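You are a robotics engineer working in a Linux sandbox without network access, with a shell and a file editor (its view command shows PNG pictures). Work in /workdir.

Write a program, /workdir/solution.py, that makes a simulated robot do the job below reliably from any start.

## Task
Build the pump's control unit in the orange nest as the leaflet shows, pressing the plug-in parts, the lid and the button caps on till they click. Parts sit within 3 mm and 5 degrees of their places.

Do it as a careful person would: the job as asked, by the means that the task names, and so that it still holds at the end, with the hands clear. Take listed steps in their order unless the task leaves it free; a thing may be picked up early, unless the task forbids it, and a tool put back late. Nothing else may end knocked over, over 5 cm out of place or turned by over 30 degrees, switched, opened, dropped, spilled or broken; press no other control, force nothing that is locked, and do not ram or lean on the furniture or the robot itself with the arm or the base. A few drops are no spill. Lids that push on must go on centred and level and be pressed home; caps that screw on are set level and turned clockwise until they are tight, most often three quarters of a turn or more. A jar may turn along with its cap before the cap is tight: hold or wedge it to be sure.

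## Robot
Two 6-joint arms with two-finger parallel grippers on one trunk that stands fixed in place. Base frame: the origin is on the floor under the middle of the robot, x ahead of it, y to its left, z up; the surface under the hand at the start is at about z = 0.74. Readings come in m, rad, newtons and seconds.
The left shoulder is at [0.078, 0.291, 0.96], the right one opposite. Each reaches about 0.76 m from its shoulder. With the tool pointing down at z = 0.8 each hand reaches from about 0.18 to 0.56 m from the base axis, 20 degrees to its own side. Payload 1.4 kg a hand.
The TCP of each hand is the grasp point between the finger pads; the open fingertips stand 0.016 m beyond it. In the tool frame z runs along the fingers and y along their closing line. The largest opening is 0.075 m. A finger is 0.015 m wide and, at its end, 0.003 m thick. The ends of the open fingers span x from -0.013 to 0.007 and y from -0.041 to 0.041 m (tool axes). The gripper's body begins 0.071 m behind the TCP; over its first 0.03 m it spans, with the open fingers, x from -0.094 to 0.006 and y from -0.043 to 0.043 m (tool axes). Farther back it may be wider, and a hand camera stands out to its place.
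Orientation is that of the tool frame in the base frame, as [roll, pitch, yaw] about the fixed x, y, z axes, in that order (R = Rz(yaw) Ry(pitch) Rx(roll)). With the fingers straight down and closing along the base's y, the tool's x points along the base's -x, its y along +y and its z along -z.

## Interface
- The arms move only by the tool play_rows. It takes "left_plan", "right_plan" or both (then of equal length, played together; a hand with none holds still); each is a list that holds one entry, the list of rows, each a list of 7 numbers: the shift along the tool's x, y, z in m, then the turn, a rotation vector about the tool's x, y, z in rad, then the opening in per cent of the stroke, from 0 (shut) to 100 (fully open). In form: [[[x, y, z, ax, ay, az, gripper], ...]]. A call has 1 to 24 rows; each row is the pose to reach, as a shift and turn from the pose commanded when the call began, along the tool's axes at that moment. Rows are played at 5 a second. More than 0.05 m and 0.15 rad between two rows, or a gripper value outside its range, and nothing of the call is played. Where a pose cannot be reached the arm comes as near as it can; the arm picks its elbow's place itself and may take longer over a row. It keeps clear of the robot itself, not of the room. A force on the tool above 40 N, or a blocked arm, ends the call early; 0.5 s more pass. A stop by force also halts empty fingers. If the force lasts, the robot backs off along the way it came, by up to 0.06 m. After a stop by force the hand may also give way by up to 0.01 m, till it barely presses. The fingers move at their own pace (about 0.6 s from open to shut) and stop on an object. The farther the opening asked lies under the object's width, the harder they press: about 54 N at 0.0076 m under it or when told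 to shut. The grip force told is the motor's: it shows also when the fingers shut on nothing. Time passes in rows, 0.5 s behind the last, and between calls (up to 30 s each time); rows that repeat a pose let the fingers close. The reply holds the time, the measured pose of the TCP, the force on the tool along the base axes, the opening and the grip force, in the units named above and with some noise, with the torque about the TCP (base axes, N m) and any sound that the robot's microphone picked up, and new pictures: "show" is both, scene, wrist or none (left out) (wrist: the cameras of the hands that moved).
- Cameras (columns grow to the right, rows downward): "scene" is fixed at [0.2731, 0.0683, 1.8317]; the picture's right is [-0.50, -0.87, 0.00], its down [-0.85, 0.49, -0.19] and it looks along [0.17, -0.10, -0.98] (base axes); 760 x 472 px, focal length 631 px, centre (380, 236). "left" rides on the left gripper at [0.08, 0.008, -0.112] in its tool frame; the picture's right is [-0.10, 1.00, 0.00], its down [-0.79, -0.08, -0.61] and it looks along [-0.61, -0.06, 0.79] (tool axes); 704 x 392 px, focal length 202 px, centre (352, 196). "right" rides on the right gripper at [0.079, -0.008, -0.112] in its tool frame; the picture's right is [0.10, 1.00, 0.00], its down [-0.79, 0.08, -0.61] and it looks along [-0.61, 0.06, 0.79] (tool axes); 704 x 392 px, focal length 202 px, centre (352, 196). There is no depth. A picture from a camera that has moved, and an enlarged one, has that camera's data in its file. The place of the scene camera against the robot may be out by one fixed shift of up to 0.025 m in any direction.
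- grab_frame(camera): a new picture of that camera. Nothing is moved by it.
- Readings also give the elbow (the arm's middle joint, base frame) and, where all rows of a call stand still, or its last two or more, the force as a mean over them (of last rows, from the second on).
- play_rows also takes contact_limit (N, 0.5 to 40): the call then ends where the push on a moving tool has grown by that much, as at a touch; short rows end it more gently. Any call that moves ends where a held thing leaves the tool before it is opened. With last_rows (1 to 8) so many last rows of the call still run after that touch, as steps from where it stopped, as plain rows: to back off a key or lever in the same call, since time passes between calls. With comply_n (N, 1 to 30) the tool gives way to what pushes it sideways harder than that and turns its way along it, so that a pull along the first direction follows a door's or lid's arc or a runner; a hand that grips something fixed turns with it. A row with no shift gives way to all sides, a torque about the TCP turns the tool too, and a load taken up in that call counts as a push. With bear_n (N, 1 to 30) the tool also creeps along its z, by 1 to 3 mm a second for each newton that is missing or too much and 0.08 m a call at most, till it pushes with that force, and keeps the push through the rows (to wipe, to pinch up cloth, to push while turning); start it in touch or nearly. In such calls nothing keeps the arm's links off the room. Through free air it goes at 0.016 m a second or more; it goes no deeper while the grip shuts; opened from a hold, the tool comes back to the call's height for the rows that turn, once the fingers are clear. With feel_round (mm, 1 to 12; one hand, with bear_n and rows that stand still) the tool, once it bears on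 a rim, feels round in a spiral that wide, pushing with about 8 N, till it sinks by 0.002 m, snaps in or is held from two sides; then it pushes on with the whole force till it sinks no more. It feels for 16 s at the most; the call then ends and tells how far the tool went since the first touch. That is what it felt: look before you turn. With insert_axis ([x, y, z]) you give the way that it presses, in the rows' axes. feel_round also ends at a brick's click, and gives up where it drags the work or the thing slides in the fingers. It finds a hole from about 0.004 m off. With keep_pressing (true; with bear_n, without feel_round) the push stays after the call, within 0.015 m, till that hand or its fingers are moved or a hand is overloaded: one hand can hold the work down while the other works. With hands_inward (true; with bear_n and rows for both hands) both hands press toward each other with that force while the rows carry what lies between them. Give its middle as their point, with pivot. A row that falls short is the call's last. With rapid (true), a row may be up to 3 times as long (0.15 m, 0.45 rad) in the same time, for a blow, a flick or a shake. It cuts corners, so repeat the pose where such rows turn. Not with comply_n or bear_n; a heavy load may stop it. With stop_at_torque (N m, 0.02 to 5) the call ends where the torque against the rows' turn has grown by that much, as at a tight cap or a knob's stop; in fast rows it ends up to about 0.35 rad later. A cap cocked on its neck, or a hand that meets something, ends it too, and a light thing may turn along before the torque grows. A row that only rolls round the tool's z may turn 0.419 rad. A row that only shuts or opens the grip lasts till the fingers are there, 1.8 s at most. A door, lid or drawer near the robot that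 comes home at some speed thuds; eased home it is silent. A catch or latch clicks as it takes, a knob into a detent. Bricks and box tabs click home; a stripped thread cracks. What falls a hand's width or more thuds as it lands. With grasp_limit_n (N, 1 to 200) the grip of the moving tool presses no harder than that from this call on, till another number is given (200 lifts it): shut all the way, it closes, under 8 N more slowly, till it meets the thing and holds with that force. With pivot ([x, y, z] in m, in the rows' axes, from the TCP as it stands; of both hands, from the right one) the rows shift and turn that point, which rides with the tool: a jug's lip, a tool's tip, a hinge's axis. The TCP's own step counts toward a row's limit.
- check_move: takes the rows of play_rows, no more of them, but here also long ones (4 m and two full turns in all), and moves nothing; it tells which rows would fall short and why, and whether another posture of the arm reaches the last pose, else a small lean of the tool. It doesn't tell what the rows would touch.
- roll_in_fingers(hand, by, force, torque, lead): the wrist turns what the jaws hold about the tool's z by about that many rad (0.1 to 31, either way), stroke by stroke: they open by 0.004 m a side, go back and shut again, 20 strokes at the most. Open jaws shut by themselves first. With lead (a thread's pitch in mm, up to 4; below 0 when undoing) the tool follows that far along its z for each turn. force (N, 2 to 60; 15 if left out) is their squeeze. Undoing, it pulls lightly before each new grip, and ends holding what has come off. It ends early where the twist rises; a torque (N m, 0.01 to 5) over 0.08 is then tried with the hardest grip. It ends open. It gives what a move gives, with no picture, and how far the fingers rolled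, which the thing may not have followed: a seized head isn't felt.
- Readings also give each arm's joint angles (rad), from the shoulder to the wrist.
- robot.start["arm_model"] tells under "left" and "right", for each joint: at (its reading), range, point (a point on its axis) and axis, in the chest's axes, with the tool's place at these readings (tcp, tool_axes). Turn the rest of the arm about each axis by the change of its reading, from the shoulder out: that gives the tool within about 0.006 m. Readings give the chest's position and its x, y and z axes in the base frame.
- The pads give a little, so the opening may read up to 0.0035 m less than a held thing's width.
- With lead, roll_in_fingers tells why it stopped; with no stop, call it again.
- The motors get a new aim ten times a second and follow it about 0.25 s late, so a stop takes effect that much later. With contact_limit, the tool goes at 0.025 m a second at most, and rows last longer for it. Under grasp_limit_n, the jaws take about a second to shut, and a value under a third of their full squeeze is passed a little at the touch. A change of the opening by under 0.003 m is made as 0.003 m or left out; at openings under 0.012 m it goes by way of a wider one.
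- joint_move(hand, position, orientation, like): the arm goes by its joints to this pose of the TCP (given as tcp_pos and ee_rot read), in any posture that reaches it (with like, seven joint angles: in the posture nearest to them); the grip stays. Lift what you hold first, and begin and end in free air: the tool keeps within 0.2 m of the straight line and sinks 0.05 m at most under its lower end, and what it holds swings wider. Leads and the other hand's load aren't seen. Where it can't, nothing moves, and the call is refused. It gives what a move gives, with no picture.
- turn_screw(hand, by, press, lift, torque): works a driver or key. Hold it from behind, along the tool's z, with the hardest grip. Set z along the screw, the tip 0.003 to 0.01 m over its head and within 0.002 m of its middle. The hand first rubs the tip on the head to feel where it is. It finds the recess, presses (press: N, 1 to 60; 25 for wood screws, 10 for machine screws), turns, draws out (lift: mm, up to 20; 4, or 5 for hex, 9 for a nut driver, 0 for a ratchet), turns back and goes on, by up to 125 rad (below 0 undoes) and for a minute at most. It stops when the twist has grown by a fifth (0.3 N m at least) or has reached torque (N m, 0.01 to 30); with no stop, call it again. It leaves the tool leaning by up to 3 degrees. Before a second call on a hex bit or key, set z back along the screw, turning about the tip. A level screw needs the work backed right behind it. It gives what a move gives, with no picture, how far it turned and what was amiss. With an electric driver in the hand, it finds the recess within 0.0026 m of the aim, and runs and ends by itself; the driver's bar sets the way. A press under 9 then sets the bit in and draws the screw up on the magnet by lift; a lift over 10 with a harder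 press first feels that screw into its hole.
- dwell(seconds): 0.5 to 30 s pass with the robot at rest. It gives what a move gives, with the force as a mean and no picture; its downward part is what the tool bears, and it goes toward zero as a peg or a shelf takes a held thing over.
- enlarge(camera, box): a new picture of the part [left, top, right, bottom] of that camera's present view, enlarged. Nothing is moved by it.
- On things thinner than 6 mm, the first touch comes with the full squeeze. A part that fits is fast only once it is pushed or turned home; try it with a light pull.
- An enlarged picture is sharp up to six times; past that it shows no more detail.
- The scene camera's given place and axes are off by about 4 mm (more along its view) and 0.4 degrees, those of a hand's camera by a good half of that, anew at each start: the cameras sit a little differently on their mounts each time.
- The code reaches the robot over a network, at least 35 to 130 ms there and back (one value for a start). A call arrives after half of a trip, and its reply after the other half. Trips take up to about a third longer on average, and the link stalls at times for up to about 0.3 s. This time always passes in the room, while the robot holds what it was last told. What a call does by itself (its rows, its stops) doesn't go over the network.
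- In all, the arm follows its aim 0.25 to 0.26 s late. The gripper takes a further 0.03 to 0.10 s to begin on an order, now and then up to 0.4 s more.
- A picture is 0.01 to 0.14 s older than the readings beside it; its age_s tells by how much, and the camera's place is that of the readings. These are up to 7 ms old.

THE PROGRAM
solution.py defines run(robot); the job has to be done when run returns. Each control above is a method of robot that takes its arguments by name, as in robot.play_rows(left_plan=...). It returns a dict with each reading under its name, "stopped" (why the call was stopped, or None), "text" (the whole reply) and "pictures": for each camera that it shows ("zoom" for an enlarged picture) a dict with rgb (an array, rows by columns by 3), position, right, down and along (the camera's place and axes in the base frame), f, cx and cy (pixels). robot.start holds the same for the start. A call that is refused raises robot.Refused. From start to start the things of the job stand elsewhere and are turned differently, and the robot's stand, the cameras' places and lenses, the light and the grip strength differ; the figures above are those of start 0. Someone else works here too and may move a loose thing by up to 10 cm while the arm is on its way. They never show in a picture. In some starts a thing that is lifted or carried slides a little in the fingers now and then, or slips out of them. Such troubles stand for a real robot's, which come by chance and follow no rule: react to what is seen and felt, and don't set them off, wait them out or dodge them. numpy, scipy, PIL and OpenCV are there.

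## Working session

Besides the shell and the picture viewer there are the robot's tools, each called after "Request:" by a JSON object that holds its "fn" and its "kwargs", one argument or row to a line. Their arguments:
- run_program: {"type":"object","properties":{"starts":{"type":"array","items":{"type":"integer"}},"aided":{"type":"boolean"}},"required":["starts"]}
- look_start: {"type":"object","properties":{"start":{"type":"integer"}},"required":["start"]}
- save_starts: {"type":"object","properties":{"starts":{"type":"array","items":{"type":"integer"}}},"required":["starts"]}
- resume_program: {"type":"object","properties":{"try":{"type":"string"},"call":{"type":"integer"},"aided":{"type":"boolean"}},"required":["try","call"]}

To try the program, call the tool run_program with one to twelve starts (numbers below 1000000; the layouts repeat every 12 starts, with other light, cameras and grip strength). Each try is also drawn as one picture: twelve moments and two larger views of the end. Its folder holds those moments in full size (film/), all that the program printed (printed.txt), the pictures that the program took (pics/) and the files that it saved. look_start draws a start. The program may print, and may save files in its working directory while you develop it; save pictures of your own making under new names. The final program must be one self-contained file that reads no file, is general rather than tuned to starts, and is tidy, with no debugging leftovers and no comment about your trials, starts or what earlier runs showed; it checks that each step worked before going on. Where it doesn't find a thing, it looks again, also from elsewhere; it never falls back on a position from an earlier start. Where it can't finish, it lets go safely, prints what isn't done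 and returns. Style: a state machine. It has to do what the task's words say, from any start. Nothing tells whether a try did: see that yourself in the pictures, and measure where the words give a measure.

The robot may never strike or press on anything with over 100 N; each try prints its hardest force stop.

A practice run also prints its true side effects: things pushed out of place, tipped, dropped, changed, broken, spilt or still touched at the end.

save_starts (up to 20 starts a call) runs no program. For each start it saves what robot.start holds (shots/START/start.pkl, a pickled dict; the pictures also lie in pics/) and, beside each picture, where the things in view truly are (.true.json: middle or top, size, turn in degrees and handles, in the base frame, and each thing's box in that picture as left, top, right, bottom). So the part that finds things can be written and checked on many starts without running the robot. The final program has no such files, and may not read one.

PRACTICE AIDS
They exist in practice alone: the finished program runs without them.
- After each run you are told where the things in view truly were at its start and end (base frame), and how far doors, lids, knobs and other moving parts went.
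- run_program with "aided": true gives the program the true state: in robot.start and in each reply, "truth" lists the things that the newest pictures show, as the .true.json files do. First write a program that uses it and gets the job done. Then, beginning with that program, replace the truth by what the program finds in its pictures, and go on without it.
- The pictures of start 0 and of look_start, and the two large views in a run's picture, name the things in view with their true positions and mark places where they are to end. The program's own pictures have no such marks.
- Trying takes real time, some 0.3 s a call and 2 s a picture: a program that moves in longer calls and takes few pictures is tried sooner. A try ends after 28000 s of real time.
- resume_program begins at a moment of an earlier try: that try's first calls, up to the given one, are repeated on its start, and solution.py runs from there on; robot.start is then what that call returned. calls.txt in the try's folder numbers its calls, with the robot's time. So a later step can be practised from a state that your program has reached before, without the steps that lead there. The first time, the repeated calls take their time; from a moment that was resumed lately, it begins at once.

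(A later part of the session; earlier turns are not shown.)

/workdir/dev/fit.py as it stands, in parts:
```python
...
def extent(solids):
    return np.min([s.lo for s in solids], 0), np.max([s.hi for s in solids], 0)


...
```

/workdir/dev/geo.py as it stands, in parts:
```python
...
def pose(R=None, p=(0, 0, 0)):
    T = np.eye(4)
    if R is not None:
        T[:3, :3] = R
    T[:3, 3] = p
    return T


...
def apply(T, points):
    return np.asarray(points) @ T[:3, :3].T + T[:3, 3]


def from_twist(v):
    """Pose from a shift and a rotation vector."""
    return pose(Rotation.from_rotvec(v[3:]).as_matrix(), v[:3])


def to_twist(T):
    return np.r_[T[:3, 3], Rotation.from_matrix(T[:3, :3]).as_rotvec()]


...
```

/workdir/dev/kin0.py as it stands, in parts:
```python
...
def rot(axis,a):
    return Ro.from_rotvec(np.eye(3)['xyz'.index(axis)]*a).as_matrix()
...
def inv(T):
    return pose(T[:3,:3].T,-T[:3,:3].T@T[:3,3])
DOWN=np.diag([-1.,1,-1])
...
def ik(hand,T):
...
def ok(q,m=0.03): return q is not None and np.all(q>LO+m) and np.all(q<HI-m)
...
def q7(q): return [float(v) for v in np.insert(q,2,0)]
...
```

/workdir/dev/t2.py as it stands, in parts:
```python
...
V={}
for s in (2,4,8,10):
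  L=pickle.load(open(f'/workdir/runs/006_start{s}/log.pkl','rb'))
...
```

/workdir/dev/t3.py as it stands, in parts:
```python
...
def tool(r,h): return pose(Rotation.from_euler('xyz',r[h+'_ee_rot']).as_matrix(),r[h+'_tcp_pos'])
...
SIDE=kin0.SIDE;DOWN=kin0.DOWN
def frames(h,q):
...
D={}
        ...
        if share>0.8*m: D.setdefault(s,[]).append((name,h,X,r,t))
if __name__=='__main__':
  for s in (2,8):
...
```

```bash
cd /workdir; cat > dev/t4.py <<'E'
exec(open('/workdir/dev/t3.py').read().split("if __name__")[0])
AX=[2,1,1,1,0,2]
def torques(h,q):
    F=frames(h,q)
    masses=[(1,1.2,apply(F[1],[0,0,0.132])),(2,1.0,apply(F[2],[0.12,0,0.05])),(3,0.45,apply(F[3],[0,0,-0.05])),(4,0.35,apply(F[4],[0,0,-0.03])),(5,0.7,apply(F[5],[0,0,-0.07]))]
    return np.array([sum(np.cross(p-F[j][:3,3],[0,0,-9.81*m])@F[j][:3,AX[j]] for k,m,p in masses if k>=j) for j in range(6)])
CAM=pose(None,[0.08,0,-0.113])
def true_tool(h,q,x,mode,tau):
    s=SIDE[h];sg=np.array([-s,1,1,1,s,s])
    d=x[:6].copy()
    if 'g' in mode: d=d+x[12:18]*tau
    if 's' in mode: d=d+x[24:30]*np.tanh(tau/0.05)
    if 'w' in mode: d=d+x[30:36]*np.sin(q)+x[36:42]*np.cos(q)
    T=frames(h,q+d*sg)[6]
    if 'b' in mode: B=pose(None,[0.06,0.3*s,0.92]);T=B@from_twist(x[18:24])@inv(B)@T
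    return T@CAM@from_twist(x[6:12])@inv(CAM)
SD=np.r_[[0.03]*6,[0.003]*3,[0.005]*3,[0,0.003,0.005,0.02,0.02,0.0],[0.003]*3,[0.01]*3,[0.01]*6,[0.01]*12]
def solve(s,mode,verbose=False):
    obs=D[s];keys=sorted({(n,tuple(t['centre'])) for n,h,X,r,t in obs})
    init={}
    pre=[]
    for n,h,X,r,t in obs:
        k=(n,tuple(t['centre']));c=np.mean(extent(PM[n][0](PM[n][1])),0)
        R=rot('z',t['yaw']*DEG);p=t['centre']-R@c;init[k]=np.array([p[0],p[1],t['yaw']*DEG])
        if n=='nest': init[k]=np.array([X[0,3],X[1,3],math.atan2(X[1,0],X[0,0])])
        M=tool(r,h);q=kin0.ik(h,M);pre.append((keys.index(k),h,q,inv(M)@X,torques(h,q),n))
    N=len(SD)
    def res(v,det=False):
        out=[];xs={'left':v[:N]*SD,'right':v[N:2*N]*SD};o=v[2*N:-1].reshape(-1,3)
        for i,h,q,rel,tau,n in pre:
            a=init[keys[i]]+o[i]*[0.001,0.001,0.01]
            Xt=pose(rot('z',a[2]),[a[0],a[1],0.74+(0.008+v[-1]*0.001 if n=='nest' else 0)])
            Xp=true_tool(h,q,xs[h],mode,tau)@rel
            out.append(np.r_[(Xp[:3,3]-Xt[:3,3])*1000,np.degrees(to_twist(Xp@inv(Xt))[3:])])
        out=np.array(out)
        if det: return out,xs,v[-1]
        pr=np.array([[0.03,0.03,0.05] if k[0]=='nest' else [2,2,1.5] for k in keys])
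        return np.r_[(out/[0.5,0.5,0.5,0.15,0.15,0.15]).ravel(),v[:2*N],(o*pr).ravel(),v[-1]*0.3]
    r=least_squares(res,np.zeros(2*N+3*len(keys)+1),loss='soft_l1',f_scale=2,max_nfev=8)
    out,xs,nz=res(r.x,True)
    print(s,mode,'mad',np.median(np.abs(out),0)*1.48,'nestz',round(8+nz,2))
    if verbose:
        for h in xs: print('   ',h,'off',np.degrees(xs[h][:6]),'cam',xs[h][6:9]*1000,np.degrees(xs[h][9:12]),'sag',np.degrees(xs[h][12:18]),'bl',np.degrees(xs[h][24:30]))
    return out,pre
if __name__=='__main__':
  for s in (2,8):
    for mode in ('','g','gb','gs','gw'): solve(s,mode,mode in('g','gs'))
E
time python3 dev/t4.py
```

```text
2  mad [3.71 2.5  1.02 0.23 0.74 0.25] nestz 8.25
2 g mad [2.21 1.96 0.87 0.19 0.71 0.25] nestz 8.16
    left off [-0.45 -1.34  0.78 -2.42  0.67 -0.82] cam [ 2.67 -2.28 -1.2 ] [-0.02  0.01  0.07] sag [ 0.    0.03  0.2   0.41  0.58 -0.  ] bl [-0. -0.  0. -0. -0.  0.]
    right off [ 0.94  0.04  0.44 -0.57 -2.21  1.13] cam [-1.64  0.68 -0.56] [ 0.02 -0.13 -0.04] sag [-0.   -0.03  0.04 -0.32  0.3   0.  ] bl [-0.  0. -0.  0.  0.  0.]
2 gb mad [1.91 1.76 0.72 0.14 0.89 0.27] nestz 8.03
2 gs mad [1.91 1.84 0.72 0.18 0.71 0.25] nestz 8.15
    left off [-0.44 -1.37  0.8  -2.42  0.62 -0.83] cam [ 2.75 -2.06 -0.9 ] [-0.05  0.01  0.06] sag [-0.    0.03  0.2   0.38  0.25  0.  ] bl [ 0.   -0.15  0.09  0.07  0.19 -0.  ]
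    right off [ 0.93 -0.04  0.47 -0.52 -2.18  1.14] cam [-1.72  0.64 -0.33] [ 0.03 -0.13 -0.04] sag [-0.   -0.03  0.04 -0.33  0.1   0.  ] bl [ 0.   -0.    0.05 -0.06  0.16  0.  ]
2 gw mad [0.63 1.69 0.76 0.17 0.65 0.27] nestz 8.15
8  mad [1.2  4.15 0.92 0.18 0.41 0.5 ] nestz 8.1
8 g mad [0.95 2.68 0.91 0.29 0.38 0.41] nestz 8.26
    left off [ 1.12 -0.51 -0.12 -0.48 -0.83 -0.23] cam [-0.87  0.88 -2.29] [ 0.11  0.14 -0.01] sag [-0.    0.04  0.15  0.78  0.73 -0.  ] bl [ 0. -0. -0.  0. -0. -0.]
    right off [-0.3   1.91 -1.53  3.09  0.47  1.94] cam [1.31 2.25 2.49] [-0.06  0.21 -0.1 ] sag [ 0.    0.01 -0.39  1.43  0.14 -0.  ] bl [-0. -0. -0.  0. -0.  0.]
8 gb mad [1.15 2.74 0.79 0.25 0.19 0.35] nestz 8.1
8 gs mad [1.15 5.26 0.91 0.36 0.4  0.41] nestz 8.08
    left off [ 1.11 -0.49 -0.1  -0.28 -0.85 -0.51] cam [-0.38  0.6  -1.41] [0.06 0.09 0.  ] sag [ 0.    0.04  0.09  0.75  0.03 -0.  ] bl [-0.   -0.05 -0.01  0.09  0.23  0.  ]
    right off [-0.13  1.29 -1.31  2.34  0.27  1.41] cam [0.29 1.2  1.24] [-0.04  0.16 -0.06] sag [-0.    0.04 -0.25  0.9   0.04  0.  ] bl [ 0.    0.14 -0.15  0.26  0.06  0.  ]
8 gw mad [0.84 4.99 0.73 0.34 0.34 0.37] nestz 8.1
real	0m30.325s
user	0m36.977s
sys	0m0.100s
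```

```bash
cd /workdir; cat > dev/t5.py <<'E'
exec(open('/workdir/dev/t4.py').read().split("if __name__")[0])
for s in (2,):
    out,pre=solve(s,'gb')
    for o,p,d in zip(out,pre,D[s]):
        M=tool(d[3],p[1]);X=d[2]
        print(p[1][0],p[5][:5],p[2],o, (X[:3,3]*1000,np.degrees(Rotation.from_matrix(X[:3,:3]).as_euler('xyz'))) if p[5]=='nest' else '')
E
time python3 dev/t5.py | sed 's/array//g; s/  */ /g'
```

```text
Traceback (most recent call last):
  File "/workdir/dev/t5.py", line 1, in <module>
    exec(open('/workdir/dev/t4.py').read().split("if __name__")[0])
    ~~~~^^^^^^^^^^^^^^^^^^^^^^^^^^^^^^^^^^^^^^^^^^^^^^^^^^^^^^^^^^^
  File "<string>", line 1
    exec(open('/workdir/dev/t3.py').read().split("
                                                 ^
SyntaxError: unterminated string literal (detected at line 1)

real	0m0.053s
user	0m0.037s
sys	0m0.014s
```

```bash
cd /workdir; sed -i '1s/.*/__name__="x";exec(open("\/workdir\/dev\/t4.py").read())/' dev/t5.py; time python3 dev/t5.py | sed 's/array//g; s/  */ /g'
```

```text
2 gb mad [1.91 1.76 0.72 0.14 0.89 0.27] nestz 8.03
l nest [ 0.69 0.47 1.61 0.44 1.57 -0.37] [ 2.07 2.64 -1.19 0.01 0.86 0.36] (([519.68, 3.25, 744.72]), ([ -2.42, -0.12, -89.58]))
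l nest [ 0.79 0.69 1.4 0.53 1.63 -0.81] [ 2.06 -4.01 0.22 -0.12 0.61 0.09] (([519.26, -3.31, 745.76]), ([ -2.12, -0.07, -89.74]))
l nest [ 0.39 0.52 1.67 0.56 0.93 -1.72] [ 1.42 0.6 -0.56 -0.11 0.55 0.36] (([514.85, -0.77, 746.36]), ([ -2.7 , -0.37, -89.57]))
l nest [ 0.89 0.57 1.77 0.14 1.83 -0.84] [ 1.7 -0.13 -0.01 0.05 0.79 0.08] (([520.31, -0.04, 744.47]), ([ -2.17, 0.09, -89.89]))
l nest [ 0.68 0.81 1.17 0.75 1.5 -0.68] [ 1.88 -0.81 -0.47 0.09 0.59 0.41] (([518.8 , 0.06, 745.93]), ([ -2.21, 0.1 , -89.35]))
l nest [0.66 0.91 0.82 1.11 1.77 0.85] [ 0.91 -0.36 0.59 -0.14 0.82 -0.01] (([517.73, 5.46, 747.17]), ([ -2.22, -0.14, -89.67]))
r nest [ 0.97 0.71 1.45 0.77 2.08 -1.22] [2.93 0.15 0.63 0.19 0.46 0.71] (([518.98, -3.69, 742.37]), ([ -2.14, 1.66, -91.55]))
r nest [0.24 0.51 1.71 0.47 1.3 1.02] [-0.07 3.01 1.27 0.46 0.37 0.9 ] (([516.44, 6.34, 755.88]), ([ -1.71, 2.74, -90.84]))
r nest [0.71 0.42 1.76 0.4 1.92 0.42] [ 2.89 -1.9 -0.37 0.23 0.26 0.49] (([517.3 , -0.23, 744.69]), ([ -1.88, 2.05, -91.03]))
l black [ 0.48 0.16 2.22 0.55 1.34 -1.49] [ 0.04 0.74 -0.63 0.05 0.71 0.02] 
l black [0.74 0.6 1.66 0.99 2.2 0.76] [ 0.53 1.83 2.47 0.34 0.61 -0.17] 
l black [ 0.28 0.29 1.99 0.84 1.21 -1.66] [ 0.02 0.41 0.35 -0.08 0.65 0.02] 
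l black [ 0.28 0.18 2.15 0.73 1.22 -1.89] [-0.79 -1.01 -0.33 -0.01 0.53 -0.31] 
l black [ 0.57 0.72 1.42 1.17 1.7 -0.53] [ 0.42 1.36 2.55 0.31 0.79 -0.1 ] 
l circu [-0.03 1.09 0.66 1.18 1.32 -0.04] [ 1.85 -2.57 1.31 -0.06 0.7 -0.32] 
l circu [0.27 0.77 1.39 0.58 2.06 0.51] [ -7.62 -11.36 0.2 0.09 0.54 -0.14] 
l circu [-0.18 0.83 1.2 0.76 0.99 -1.38] [ 1.83 -2.46 0.2 0. 0.64 -0.37] 
l circu [-0.11 0.81 1.36 0.4 1.3 -0.31] [ 1.97 -2.8 0.05 -0.09 0.74 -0.19] 
l circu [-0.2 0.74 1.46 0.48 1.45 1.28] [ 1.03 0.49 -1.02 0.09 0.64 0.14] 
r blue [ 0.26 0.74 1.4 0.49 1.8 -0.02] [ 0.17 -0.01 -0.51 0.01 0.04 -0.16] 
r blue [-0.04 0.88 1.13 0.73 1.28 0.34] [-1.16 2.99 0.32 0.26 0.21 0.21] 
r blue [-0.04 0.94 0.91 1.18 0.95 -1.55] [ 0.9 -0.07 -0.45 -0.17 0.21 -0.04] 
r blue [-0.02 0.96 0.98 0.83 1.13 -0.17] [-0.67 0.18 -0.41 -0.08 0.26 -0.09] 
r blue [ 0.22 0.95 1.04 0.85 1.34 -1.05] [ 1.97 -3.56 0.77 -0.34 0.03 -0.2 ] 
real	0m3.749s
user	0m4.392s
sys	0m0.112s
```

```bash
cd /workdir; python3 - <<'E'
s=open('dev/t4.py').read()
s=s.replace("def true_tool(h,q,x,mode,tau):","CMD={}\nfor s_ in (2,4,8,10):\n    prev={}\n    for n,h,T,r,t,z in pickle.load(open(f'/workdir/runs/006_start{s_}/log.pkl','rb')):\n        M=tool(r,h);a=SIDE[h];CMD[(s_,r['clock'])]=(kin0.ik(h,T)-kin0.ik(h,M))*np.array([-a,1,1,1,a,a])\ndef true_tool(h,q,x,mode,tau):\n    tau,dq=tau")
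s=s.replace("torques(h,q),n))","(torques(h,q),CMD[(s,r['clock'])]),n))")
s=s.replace("    if 'w' in mode:","    if 'd' in mode: d=d+x[42:48]*np.tanh(dq/0.001)\n    if 'w' in mode:").replace("[0.01]*12]","[0.01]*12,[0.005]*6]")
s=s.replace("r=least_squares(res,np.zeros(2*N+3*len(keys)+1),loss='soft_l1',f_scale=2,max_nfev=8)","r=least_squares(res,np.zeros(2*N+3*len(keys)+1),method='lm',max_nfev=500)\n    r=least_squares(res,r.x,loss='soft_l1',f_scale=2,max_nfev=8)")
s=s.replace("np.degrees(xs[h][24:30]))","np.degrees(xs[h][24:30]),'dir',np.degrees(xs[h][42:48]))")
s=s.replace("for s in (2,8):","for s in (2,4,8,10):").replace("('','g','gb','gs','gw'): solve(s,mode,mode in('g','gs'))","('','g','gd','gsd'): solve(s,mode,mode in('gsd',))")
open('dev/t4.py','w').write(s)
E
time python3 dev/t4.py | sed 's/  */ /g'
```

```text
2 mad [0.91 1.4 0.89 0.24 0.19 0.18] nestz 9.48
2 g mad [0.67 1.54 0.58 0.26 0.19 0.2 ] nestz 9.52
2 gd mad [0.57 1.12 0.3 0.21 0.22 0.08] nestz 8.89
2 gsd mad [0.62 0.99 0.35 0.2 0.16 0.08] nestz 8.78
 left off [-0.43 -1.73 1.89 -3.07 0.8 -0.82] cam [ 3.92 -2.43 -1.01] [-0.06 0.04 0.07] sag [0. 0.06 0.02 0.1 0.26 0. ] bl [ 0. -0.17 0.19 0.24 0.01 0. ] dir [-0.17 0.01 -0.08 0.01 -0.12 -0.04]
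 right off [ 0.83 0.16 0.06 -0.81 -2.33 1.21] cam [-2.23 1.58 -1.42] [-0.01 -0.21 -0.06] sag [-0. -0.01 0.05 0.04 -1.11 -0. ] bl [ 0. 0.02 0.01 -0.08 0.11 0. ] dir [ 0.1 -0.03 -0. -0.01 -0.18 -0.07]
4 mad [0.57 1.11 0.42 0.28 0.17 0.16] nestz 7.85
4 g mad [0.58 1.18 0.47 0.29 0.17 0.17] nestz 7.91
4 gd mad [0.49 0.48 0.27 0.35 0.11 0.09] nestz 7.34
4 gsd mad [0.44 0.5 0.28 0.27 0.09 0.1 ] nestz 7.36
 left off [ 0.47 -0.13 -0.23 0.88 -0.22 4.95] cam [ 1.35 0.39 -2.82] [ 0.24 0.17 -0.09] sag [-0. -0. 0.17 0.31 -1.15 -0. ] bl [ 0. -0.01 -0.03 0.08 0.13 -0. ] dir [-0.11 -0.03 0. 0. -0.29 -0.07]
 right off [-0.59 0.41 -1.94 2.25 0.17 0.15] cam [ 0.17 -0.58 0.82] [-0.32 -0.09 0.01] sag [ 0. 0.04 0.25 0.87 -0.4 -0. ] bl [-0. 0.04 -0.19 0.21 0.17 0. ] dir [-0.13 0.01 0.16 0. -0.13 -0.07]
8 mad [1. 0.98 1.12 0.27 0.2 0.44] nestz 8.58
8 g mad [1.01 0.92 0.73 0.24 0.27 0.37] nestz 8.56
8 gd mad [0.59 0.69 0.53 0.34 0.2 0.2 ] nestz 8.61
8 gsd mad [0.62 0.56 0.68 0.25 0.21 0.18] nestz 8.65
 left off [ 0.49 -0.66 0.94 -0.4 -0.69 0.12] cam [-0.45 1.05 -2.37] [ 0.04 0.19 -0.02] sag [-0. 0.07 -0.12 0.57 -0.18 0. ] bl [ 0. -0.07 0.1 0.1 0.24 0. ] dir [-0.17 -0.1 -0.03 -0.03 -0.11 -0.21]
 right off [-0.85 0.62 2.82 3.14 0.5 2.44] cam [ 0.36 2.41 -0.85] [-0.13 0.07 -0.1 ] sag [-0. 0.11 -1.07 0.37 0.18 -0. ] bl [-0. 0.07 0.25 0.26 -0.48 -0. ] dir [-0.14 -0.15 -0.24 -0.07 -0.52 -0.21]
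10 mad [0.84 1.4 1.02 0.43 0.22 0.18] nestz 8.79
10 g mad [0.74 1.28 0.6 0.4 0.18 0.19] nestz 8.63
10 gd mad [0.35 0.5 0.53 0.35 0.19 0.07] nestz 8.87
10 gsd mad [0.38 0.54 0.51 0.35 0.18 0.07] nestz 8.86
 left off [-1.14 -2.41 2.61 -2.91 2.16 -2.96] cam [1.17 1.64 0.31] [-0.27 -0.2 0.03] sag [ 0. 0.13 -0.15 0.61 0.92 -0. ] bl [-0. -0.22 0.24 -0.06 -0.01 -0. ] dir [-0.13 -0.03 -0.03 -0.04 -0.07 -0.1 ]
 right off [ 0.28 0.8 -0.55 -0.15 -0.99 0.26] cam [-5.66 1.69 1.94] [ 0. 0.11 -0.04] sag [-0. -0.02 0.04 -0.06 0.9 -0. ] bl [ 0. 0.09 -0.06 -0.02 -0.13 -0. ] dir [-0.19 -0. 0.05 -0.01 -0.07 -0.03]
real	1m26.455s
user	1m34.389s
sys	0m0.180s
```

```bash
cd /workdir
cd dev; cat > ex5.py <<'E'
import pickle
LOG=[]
AX=[2,1,1,1,0,2]
def fk(h,q):
    s=SIDE[h];T=pose(rot('z',-s*q[0]),[0.06,0.3*s,0.96])
    T=T@pose(rot('y',q[1]),[0.02,0,0])@pose(rot('y',q[2]-np.pi/2),[0,0,0.264])@pose(rot('y',q[3]-np.pi/2),[0.245,0,0.06])
    return T@pose(rot('x',s*(q[4]-np.pi/2)),[0,0,-0.074])@pose(rot('z',s*q[5]))@pose(DOWN,[-0.044,0,-0.1663])
def run(robot):
    np.set_printoptions(precision=2,suppress=True,linewidth=200)
    h='left';st={}
    def jm(T):
        q=ik(h,T);assert ok(q),q;st['c']=T
        return robot.joint_move(hand=h,position=T[:3,3].tolist(),orientation=Ro.from_matrix(T[:3,:3]).as_euler('xyz').tolist(),like=q7(q))
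    def rows(Ts,g=0,tag='',**kw):
        R=[]
        for T in Ts:
            D=inv(st['c'])@T;R.append([*D[:3,3].tolist(),*Ro.from_matrix(D[:3,:3]).as_rotvec().tolist(),g])
        r=robot.play_rows(**{h+'_plan':[R]},**kw);st['c']=Ts[-1]
        LOG.append((tag,Ts[-1],r));return r
    def rep(tag,r):
        M=tool(r,h);print(tag,r['clock'],'cmd',st['c'][:3,3]*1000,'p',M[:3,3]*1000,'dq',np.degrees(ik(h,M)-ik(h,st['c'])),'F',r[h+'_contact_force'],r.get(h+'_mean force'),r['stopped'])
    for T0 in (pose(rot('y',-0.15)@DOWN,[0.5,0.4,0.83]),pose(rot('x',0.6)@rot('z',1.4)@DOWN,[0.36,0.4,0.83])):
        r=jm(T0);rep('jm',r)
        for k in range(2):
            r=robot.dwell(seconds=1+4*k);rep('dwell',r)
        q0=ik(h,T0)
        for j in range(6):
            for a in [0.5,1,1.5,2,2.5,2.6,2.7,2.2,1.7,1.2,0.7,0.2,-0.3,-0.8,-0.9,-1,0]:
                q=q0.copy();q[j]+=math.radians(a)
                r=rows([fk(h,q)],tag=('stair',j,a))
    T0=pose(rot('y',-0.15)@DOWN,[0.5,0.42,0.78]);r=jm(T0);rep('jm',r)
    for dz in list(range(-10,-90,-6))+[-60,-30,0]:
        T=T0.copy();T[2,3]+=dz/1000;r=rows([T]*3,tag=('press',dz));rep('press',r)
        if r['stopped']: print(r['text']);break
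    pickle.dump(LOG,open('log.pkl','wb'))
E
cat kin0.py ex5.py > ../solution.py
```

```text
(no output)
```

Request:
{"fn": "run_program", "kwargs": {
  "starts": [2],
  "aided": true
}}

```text
start 2: the program ran to its end; ended at 199 s after 228 calls; force stops 0; side effects: none; picture: runs/008_start2/film.png
truly, at the start (base frame, m): black case middle [0.371, 0.178, 0.75], turned 32.0 degrees; heat sink middle [0.604, 0.142, 0.756], turned 25.0 degrees; circuit board middle [0.568, 0.247, 0.754], turned -165.0 degrees; capacitor middle [0.306, -0.282, 0.75], turned 76.0 degrees; relay middle [0.361, -0.397, 0.746], turned 145.0 degrees; fuse carrier middle [0.439, -0.438, 0.746], turned -12.0 degrees; number display middle [0.239, -0.108, 0.749], turned -114.0 degrees; blue lid middle [0.584, -0.218, 0.763], turned 105.0 degrees; red button cap middle [0.607, -0.456, 0.746], turned -14.0 degrees; yellow button cap middle [0.456, -0.261, 0.746], turned 115.0 degrees; white button cap middle [0.262, -0.201, 0.746], turned -171.0 degrees; white button cap middle [0.342, -0.138, 0.746], turned 176.0 degrees
truly, at the end (base frame, m): black case middle [0.371, 0.178, 0.75], turned 32.0 degrees; heat sink middle [0.604, 0.142, 0.756], turned 25.0 degrees; circuit board middle [0.568, 0.247, 0.754], turned -165.0 degrees; capacitor middle [0.306, -0.282, 0.75], turned 76.0 degrees; relay middle [0.361, -0.397, 0.746], turned 145.0 degrees; fuse carrier middle [0.439, -0.438, 0.746], turned -12.0 degrees; number display middle [0.239, -0.108, 0.749], turned -114.0 degrees; blue lid middle [0.584, -0.218, 0.763], turned 105.0 degrees; red button cap middle [0.607, -0.456, 0.746], turned -14.0 degrees; yellow button cap middle [0.456, -0.261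, 0.746], turned 115.0 degrees; white button cap middle [0.262, -0.201, 0.746], turned -171.0 degrees; white button cap middle [0.342, -0.138, 0.746], turned 176.0 degrees; capacitor carton middle [0.84, 0.53, 0.8], turned -86.0 degrees
.7 418.4 783.3] dq [ 0.29 -0.73  0.58 -0.12  0.37  0.33] F [-2.8, -0.6, 0.2] None None
press 180.5 cmd [500. 420. 770.] p [499.1 418.4 774.5] dq [ 0.3  -0.54 -0.06  0.79  0.42  0.26] F [-0.8, 0.0, -0.9] [-1.01, -0.47, 0.34] None
press 181.6 cmd [500. 420. 764.] p [500.9 419.2 770.1] dq [ 0.24 -0.67 -0.22  0.68  0.38  0.27] F [-0.6, -1.6, -0.8] [-0.45, -0.11, 0.33] None
press 182.8 cmd [500. 420. 758.] p [502.4 419.8 764.8] dq [ 0.2  -0.57 -0.61  0.8   0.32  0.18] F [0.3, 0.0, -0.2] [0.15, -0.36, 0.5] None
press 184.0 cmd [500. 420. 752.] p [502.6 419.7 758.7] dq [ 0.21 -0.65 -0.43  0.59  0.29  0.19] F [0.4, -0.3, 1.0] [-0.37, -0.16, 0.12] None
press 185.2 cmd [500. 420. 746.] p [503.1 420.1 755.1] dq [ 0.2  -0.94 -0.47  0.79  0.37  0.19] F [0.2, -0.3, 2.8] [-0.2, -0.29, 2.62] None
press 186.4 cmd [500. 420. 740.] p [503.  420.3 754.9] dq [ 0.18 -1.62 -0.61  1.6   0.37  0.17] F [0.3, -0.6, 5.6] [-0.23, -0.37, 4.92] None
press 187.6 cmd [500. 420. 734.] p [503.  420.3 754.6] dq [ 0.18 -2.3  -0.72  2.4   0.37  0.17] F [-1.1, -0.4, 6.8] [-0.92, -0.47, 7.55] None
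press 188.8 cmd [500. 420. 728.] p [502.9 420.  754.6] dq [ 0.21 -3.07 -0.73  3.18  0.37  0.2 ] F [-2.1, -1.3, 9.3] [-2.7, -0.97, 8.93] None
press 190.0 cmd [500. 420. 722.] p [502.9 420.1 754.4] dq [ 0.2  -3.79 -0.79  3.96  0.37  0.19] F [-3.1, -1.1, 13.0] [-2.88, -1.61, 11.59] None
press 191.2 cmd [500. 420. 716.] p [502.9 420.1 754.1] dq [ 0.17 -4.39 -1.06  4.96  0.29  0.15] F [-3.6, -1.5, 14.3] [-3.86, -1.33, 14.06] None
press 192.3 cmd [500. 420. 710.] p [503.  420.3 753.8] dq [ 0.16 -5.   -1.3   5.93  0.31  0.14] F [-5.7, -2.2, 16.8] [-5.53, -1.87, 16.93] None
press 193.5 cmd [500. 420. 704.] p [503.  420.3 753.5] dq [ 0.16 -5.77 -1.24  6.63  0.31  0.14] F [-5.2, -0.8, 20.1] [-6.18, -2.51, 18.88] None
press 194.7 cmd [500. 420. 698.] p [503.  420.4 753.3] dq [ 0.15 -6.27 -1.71  7.9   0.34  0.19] F [-7.7, -2.7, 21.2] [-6.95, -2.21, 22.04] None
press 195.9 cmd [500. 420. 692.] p [503.1 420.2 753. ] dq [ 0.19 -6.95 -1.8   8.78  0.37  0.22] F [-8.2, -3.0, 22.9] [-7.17, -2.08, 23.8] None
press 197.0 cmd [500. 420. 720.] p [503.1 420.3 754.1] dq [ 0.17 -3.43 -1.92  5.26  0.34  0.2 ] F [-1.0, -1.0, 14.1] [-1.12, -0.74, 15.02] None
press 198.2 cmd [500. 420. 750.] p [503.1 420.2 755.4] dq [ 0.17 -0.1  -1.18  1.08  0.31  0.21] F [2.5, 0.3, 4.3] [2.16, 0.07, 4.16] None
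press 199.4 cmd [500. 420. 780.] p [496.6 418.5 771.6] dq [ 0.16  1.04  0.14 -0.12  0.28  0.21] F [0.0, 0.0, -0.6] [0.91, 0.0, -0.49] None
```

```bash
cd /workdir; R=$(ls -d runs/*_start2 | tail -1); cat $R/printed.txt | sed 's/  */ /g' | head -12; python3 - $R <<'E'
import sys,pickle;sys.path.insert(0,'dev')
from kin0 import *
np.set_printoptions(precision=2,suppress=True,linewidth=200)
L=pickle.load(open(sys.argv[1]+'/log.pkl','rb'))
S=[l for l in L if l[0][0]=='stair']
print([l[0][2] for l in S[:17]])
for k in range(12):
    j=k%6;print(j,np.array([np.degrees(ik('left',tool(r,'left'))-ik('left',T))[j] for t,T,r in S[k*17:k*17+17]]))
E
```

```text
jm 1.5 cmd [500. 400. 830.] p [498.1 403. 833.5] dq [-0.36 -0.82 0.64 -0.11 0.25 0.26] F [-2.1, 0.6, -0.5] None None
dwell 3.0 cmd [500. 400. 830.] p [498.2 403. 833.5] dq [-0.36 -0.79 0.59 -0.09 0.25 0.26] F [-1.7, -0.9, 0.4] [-1.03, -0.48, -0.01] None
dwell 8.6 cmd [500. 400. 830.] p [498.5 402.8 833.5] dq [-0.32 -0.73 0.48 -0.04 0.24 0.18] F [-0.4, -0.4, -0.2] [-1.3, -0.18, 0.0] None
jm 90.6 cmd [360. 400. 830.] p [359.8 400. 828.1] dq [-0.33 0.59 -0.48 0.36 -0.64 -0.35] F [1.0, 1.1, 0.0] None None
dwell 92.2 cmd [360. 400. 830.] p [359. 399.9 827.1] dq [-0.32 0.62 -0.24 0.16 -0.62 -0.3 ] F [1.4, -0.9, -0.2] [1.2, 0.17, -0.2] None
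dwell 97.8 cmd [360. 400. 830.] p [358.8 399.8 827. ] dq [-0.29 0.69 -0.3 0.31 -0.58 -0.2 ] F [1.7, -0.5, 0.3] [0.93, 0.15, -0.23] None
jm 179.3 cmd [500. 420. 780.] p [499.7 418.4 783.3] dq [ 0.29 -0.73 0.58 -0.12 0.37 0.33] F [-2.8, -0.6, 0.2] None None
press 180.5 cmd [500. 420. 770.] p [499.1 418.4 774.5] dq [ 0.3 -0.54 -0.06 0.79 0.42 0.26] F [-0.8, 0.0, -0.9] [-1.01, -0.47, 0.34] None
press 181.6 cmd [500. 420. 764.] p [500.9 419.2 770.1] dq [ 0.24 -0.67 -0.22 0.68 0.38 0.27] F [-0.6, -1.6, -0.8] [-0.45, -0.11, 0.33] None
press 182.8 cmd [500. 420. 758.] p [502.4 419.8 764.8] dq [ 0.2 -0.57 -0.61 0.8 0.32 0.18] F [0.3, 0.0, -0.2] [0.15, -0.36, 0.5] None
press 184.0 cmd [500. 420. 752.] p [502.6 419.7 758.7] dq [ 0.21 -0.65 -0.43 0.59 0.29 0.19] F [0.4, -0.3, 1.0] [-0.37, -0.16, 0.12] None
press 185.2 cmd [500. 420. 746.] p [503.1 420.1 755.1] dq [ 0.2 -0.94 -0.47 0.79 0.37 0.19] F [0.2, -0.3, 2.8] [-0.2, -0.29, 2.62] None
[0.5, 1, 1.5, 2, 2.5, 2.6, 2.7, 2.2, 1.7, 1.2, 0.7, 0.2, -0.3, -0.8, -0.9, -1, 0]
0 [-0.4  -0.26 -0.14 -0.34 -0.26 -0.18 -0.25  0.04  0.25  0.49  0.35  0.2   0.3   0.31  0.35  0.06 -0.29]
1 [-0.64 -0.85 -0.97 -1.16 -0.91 -1.1  -0.8  -0.35  0.08  0.46  1.11  0.93  1.37  1.04  1.13  1.1   0.15]
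2 [ 0.01  0.31  0.46  0.53  0.14  0.17  0.56  0.79  0.71  0.88  0.79  0.22  0.6   0.18 -0.09 -0.03 -0.31]
3 [-0.08  0.13 -0.48  0.03 -0.29 -0.37 -0.5   0.05  0.61  0.66  0.62  1.02  0.51  0.83  0.94  0.74 -0.3 ]
4 [-0.08 -0.46 -0.44 -0.4  -0.5  -0.59 -0.69 -0.18  0.2   0.4   0.57  0.64  0.31  0.62  0.55  0.65 -0.06]
5 [-0.26 -0.63 -0.5  -0.16 -0.67 -0.58 -0.45 -0.03  0.21  0.19  0.65  0.55  0.41  0.28  0.35  0.49 -0.25]
0 [-0.12 -0.23 -0.34 -0.25 -0.35 -0.28 -0.27  0.15  0.44  0.33  0.32  0.42  0.36  0.23  0.22  0.3  -0.24]
1 [-0.11 -0.62 -0.54 -0.7  -0.55 -0.65 -0.75 -0.12  0.35  0.84  0.59  0.68  0.52  0.79  1.    0.68 -0.24]
2 [-0.4  -0.11 -0.36 -0.22 -0.36 -0.16 -0.27  0.25  0.43  0.35  0.36  0.73  0.3   0.53  0.54  0.64 -0.35]
3 [-0.02 -0.28 -0.48 -0.66 -0.46 -0.38 -0.59  0.1   0.32  0.31  0.29  0.42  0.45  0.35  0.45  0.52 -0.43]
4 [-0.45 -0.83 -0.78 -0.65 -0.61 -0.71 -0.81 -0.31  0.09  0.51  0.48  0.46  0.53  0.62  0.73  0.8  -0.21]
5 [-0.42 -0.55 -0.54 -0.58 -0.39 -0.42 -0.4   0.08  0.39  0.22  0.46  0.59  0.63  0.1   0.2   0.04 -0.45]
```

```bash
cd /workdir; python3 - runs/008_start2 <<'E'
import sys,pickle;sys.path.insert(0,'dev')
from kin0 import *
exec(open('dev/ex5.py').read())
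np.set_printoptions(precision=2,suppress=True,linewidth=200)
L=pickle.load(open(sys.argv[1]+'/log.pkl','rb'));h='left'
S=[l for l in L if l[0][0]=='stair']
Q=lambda r:np.delete(r['left_joint angles'],2)
d=np.array([np.r_[(fk(h,Q(r))[:3,3]-tool(r,h)[:3,3])*1000,np.degrees(Ro.from_matrix(fk(h,Q(r))[:3,:3]@tool(r,h)[:3,:3].T).as_rotvec())] for t,T,r in L])
print('fk(q) vs pose',d.mean(0),d.std(0))
print([l[0][2] for l in S[:17]])
for k in range(6):
    j=k%6;print(j,np.array([np.degrees(Q(r)-ik('left',T))[j] for t,T,r in S[k*17:k*17+17]]))
print('still joints while j6 moves');print(np.degrees(np.array([Q(r) for t,T,r in S[85:102]])-Q(S[85][2])).T)
print(np.array([tool(r,h)[:3,3]-tool(r,h)[:3,:3]@[0.044,0,0] for t,T,r in S[85:102]]).T*1000)
def jac(q):
    T=fk(h,q);J=[]
    for j in range(6):
        e=np.zeros(6);e[j]=1e-5;U=fk(h,q+e);J.append(np.r_[U[:3,3]-T[:3,3],Ro.from_matrix(U[:3,:3]@T[:3,:3].T).as_rotvec()]/1e-5)
    return np.array(J).T
for t,T,r in L[-14:]:
    tau=jac(Q(r)).T@np.r_[r.get('left_mean force'),r['left_wrist_torque']];dq=Q(r)-ik(h,T)
    print(tau,np.degrees(dq),tau/dq)
E
```

```text
fk(q) vs pose [-0.05 -0.05 -0.07 -0.02  0.01  0.  ] [0.29 0.25 0.26 0.04 0.07 0.06]
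[0.5, 1, 1.5, 2, 2.5, 2.6, 2.7, 2.2, 1.7, 1.2, 0.7, 0.2, -0.3, -0.8, -0.9, -1, 0]
0 [-0.4  -0.27 -0.09 -0.3  -0.23 -0.21 -0.2   0.07  0.17  0.5   0.31  0.18  0.28  0.32  0.42  0.12 -0.31]
1 [-0.62 -0.78 -0.88 -1.09 -1.02 -1.12 -0.82 -0.43  0.07  0.57  1.01  0.88  1.26  1.02  1.12  1.11  0.22]
2 [ 0.03  0.33  0.52  0.65  0.15  0.22  0.52  0.9   0.72  0.93  0.8   0.1   0.6   0.12 -0.01  0.09 -0.39]
3 [-0.21  0.09 -0.41  0.   -0.21 -0.31 -0.41  0.09  0.48  0.58  0.67  0.89  0.47  0.8   0.9   0.71 -0.29]
4 [-0.1  -0.48 -0.35 -0.45 -0.49 -0.59 -0.69 -0.19  0.14  0.35  0.62  0.6   0.3   0.63  0.5   0.6  -0.05]
5 [-0.31 -0.64 -0.45 -0.15 -0.65 -0.63 -0.45 -0.06  0.27  0.19  0.69  0.56  0.38  0.25  0.35  0.45 -0.21]
still joints while j6 moves
[[ 0.    0.    0.    0.06  0.06  0.06  0.06  0.06  0.    0.06  0.06  0.06  0.    0.06  0.06  0.06  0.  ]
 [ 0.    0.    0.    0.    0.    0.    0.    0.    0.    0.    0.    0.    0.    0.    0.    0.    0.  ]
 [ 0.    0.    0.    0.    0.    0.    0.    0.    0.    0.    0.    0.    0.    0.    0.    0.    0.  ]
 [ 0.    0.    0.    0.    0.    0.    0.    0.    0.11  0.11  0.11  0.    0.11  0.11  0.11  0.11 -0.06]
 [ 0.    0.    0.    0.    0.    0.    0.    0.17  0.11  0.17  0.17  0.17  0.11  0.17  0.17  0.17  0.11]
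 [ 0.    0.17  0.86  1.66  1.66  1.78  2.06  1.95  1.78  1.2   1.2   0.57 -0.11 -0.74 -0.74 -0.74 -0.4 ]]
[[542.72 542.82 542.82 542.91 542.91 543.   542.89 542.99 542.61 542.73 542.73 542.73 542.44 542.54 542.54 542.64 543.32]
 [400.04 400.17 400.35 399.86 399.96 399.89 399.77 399.78 400.11 399.97 399.97 399.79 400.46 400.23 400.13 399.83 400.24]
 [835.84 835.84 836.04 836.   836.   836.04 836.14 836.04 835.96 836.16 836.06 836.2  835.76 835.96 835.96 835.96 836.29]]
[0.03 0.07 0.16 0.14 0.01 0.01] [ 0.28 -0.6  -0.44  0.56  0.35  0.18] [  5.45  -7.06 -20.78  14.82   2.04   1.62]
[ 0.12 -1.07 -0.46  0.1  -0.03 -0.01] [ 0.17 -0.99 -0.46  0.86  0.35  0.18] [42.9  62.34 57.3   6.67 -5.21 -2.06]
[ 0.13 -2.04 -0.92  0.16 -0.01  0.02] [ 0.17 -1.57 -0.63  1.6   0.35  0.18] [43.54 74.48 84.34  5.71 -1.03  7.61]
[ 0.12 -3.04 -1.24  0.35  0.01 -0.  ] [ 0.17 -2.28 -0.75  2.43  0.35  0.18] [40.54 76.31 95.09  8.31  1.62 -0.23]
[ 0.08 -3.27 -0.9   0.8   0.01  0.06] [ 0.17 -3.01 -0.84  3.25  0.35  0.18] [29.27 62.22 61.49 14.16  1.12 19.66]
[ 0.36 -4.35 -1.35  0.91 -0.11  0.09] [ 0.17 -3.65 -0.89  4.06  0.35  0.18] [122.93  68.39  86.68  12.91 -18.85  27.23]
[ 0.1  -5.28 -1.61  1.12  0.08  0.07] [ 0.17 -4.41 -0.91  4.84  0.35  0.18] [ 36.1   68.55 101.08  13.22  13.89  21.23]
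[ 0.17 -6.19 -1.63  1.56  0.06  0.06] [ 0.17 -5.02 -1.3   5.9   0.35  0.18] [59.74 70.64 72.16 15.16  9.53 20.12]
[ 0.37 -6.81 -1.71  1.84 -0.05  0.11] [ 0.17 -5.71 -1.25  6.64  0.35  0.18] [127.02  68.35  78.42  15.83  -8.39  34.97]
[ 0.17 -8.04 -2.14  2.06  0.07  0.06] [ 0.17 -6.35 -1.62  7.77  0.35  0.18] [59.68 72.49 75.78 15.21 11.99 20.15]
[ 0.06 -8.8  -2.48  2.11  0.07  0.09] [ 0.17 -6.96 -1.84  8.83  0.35  0.18] [20.3  72.44 77.19 13.71 11.36 29.89]
[ 0.15 -6.23 -2.76  0.52  0.02  0.07] [ 0.17 -3.44 -1.88  5.24  0.35  0.18] [ 52.8  103.77  84.1    5.66   3.81  22.47]
[ 0.2  -2.23 -1.64 -0.46 -0.02  0.02] [ 0.17 -0.02 -1.2   1.19  0.29  0.18] [  68.38 7026.29   78.43  -22.25   -3.49    6.76]
[ 0.09  0.05 -0.19 -0.22 -0.05  0.02] [ 0.17  0.98  0.26 -0.12  0.29  0.18] [ 30.25   2.81 -41.95 101.5   -9.58   6.72]
```

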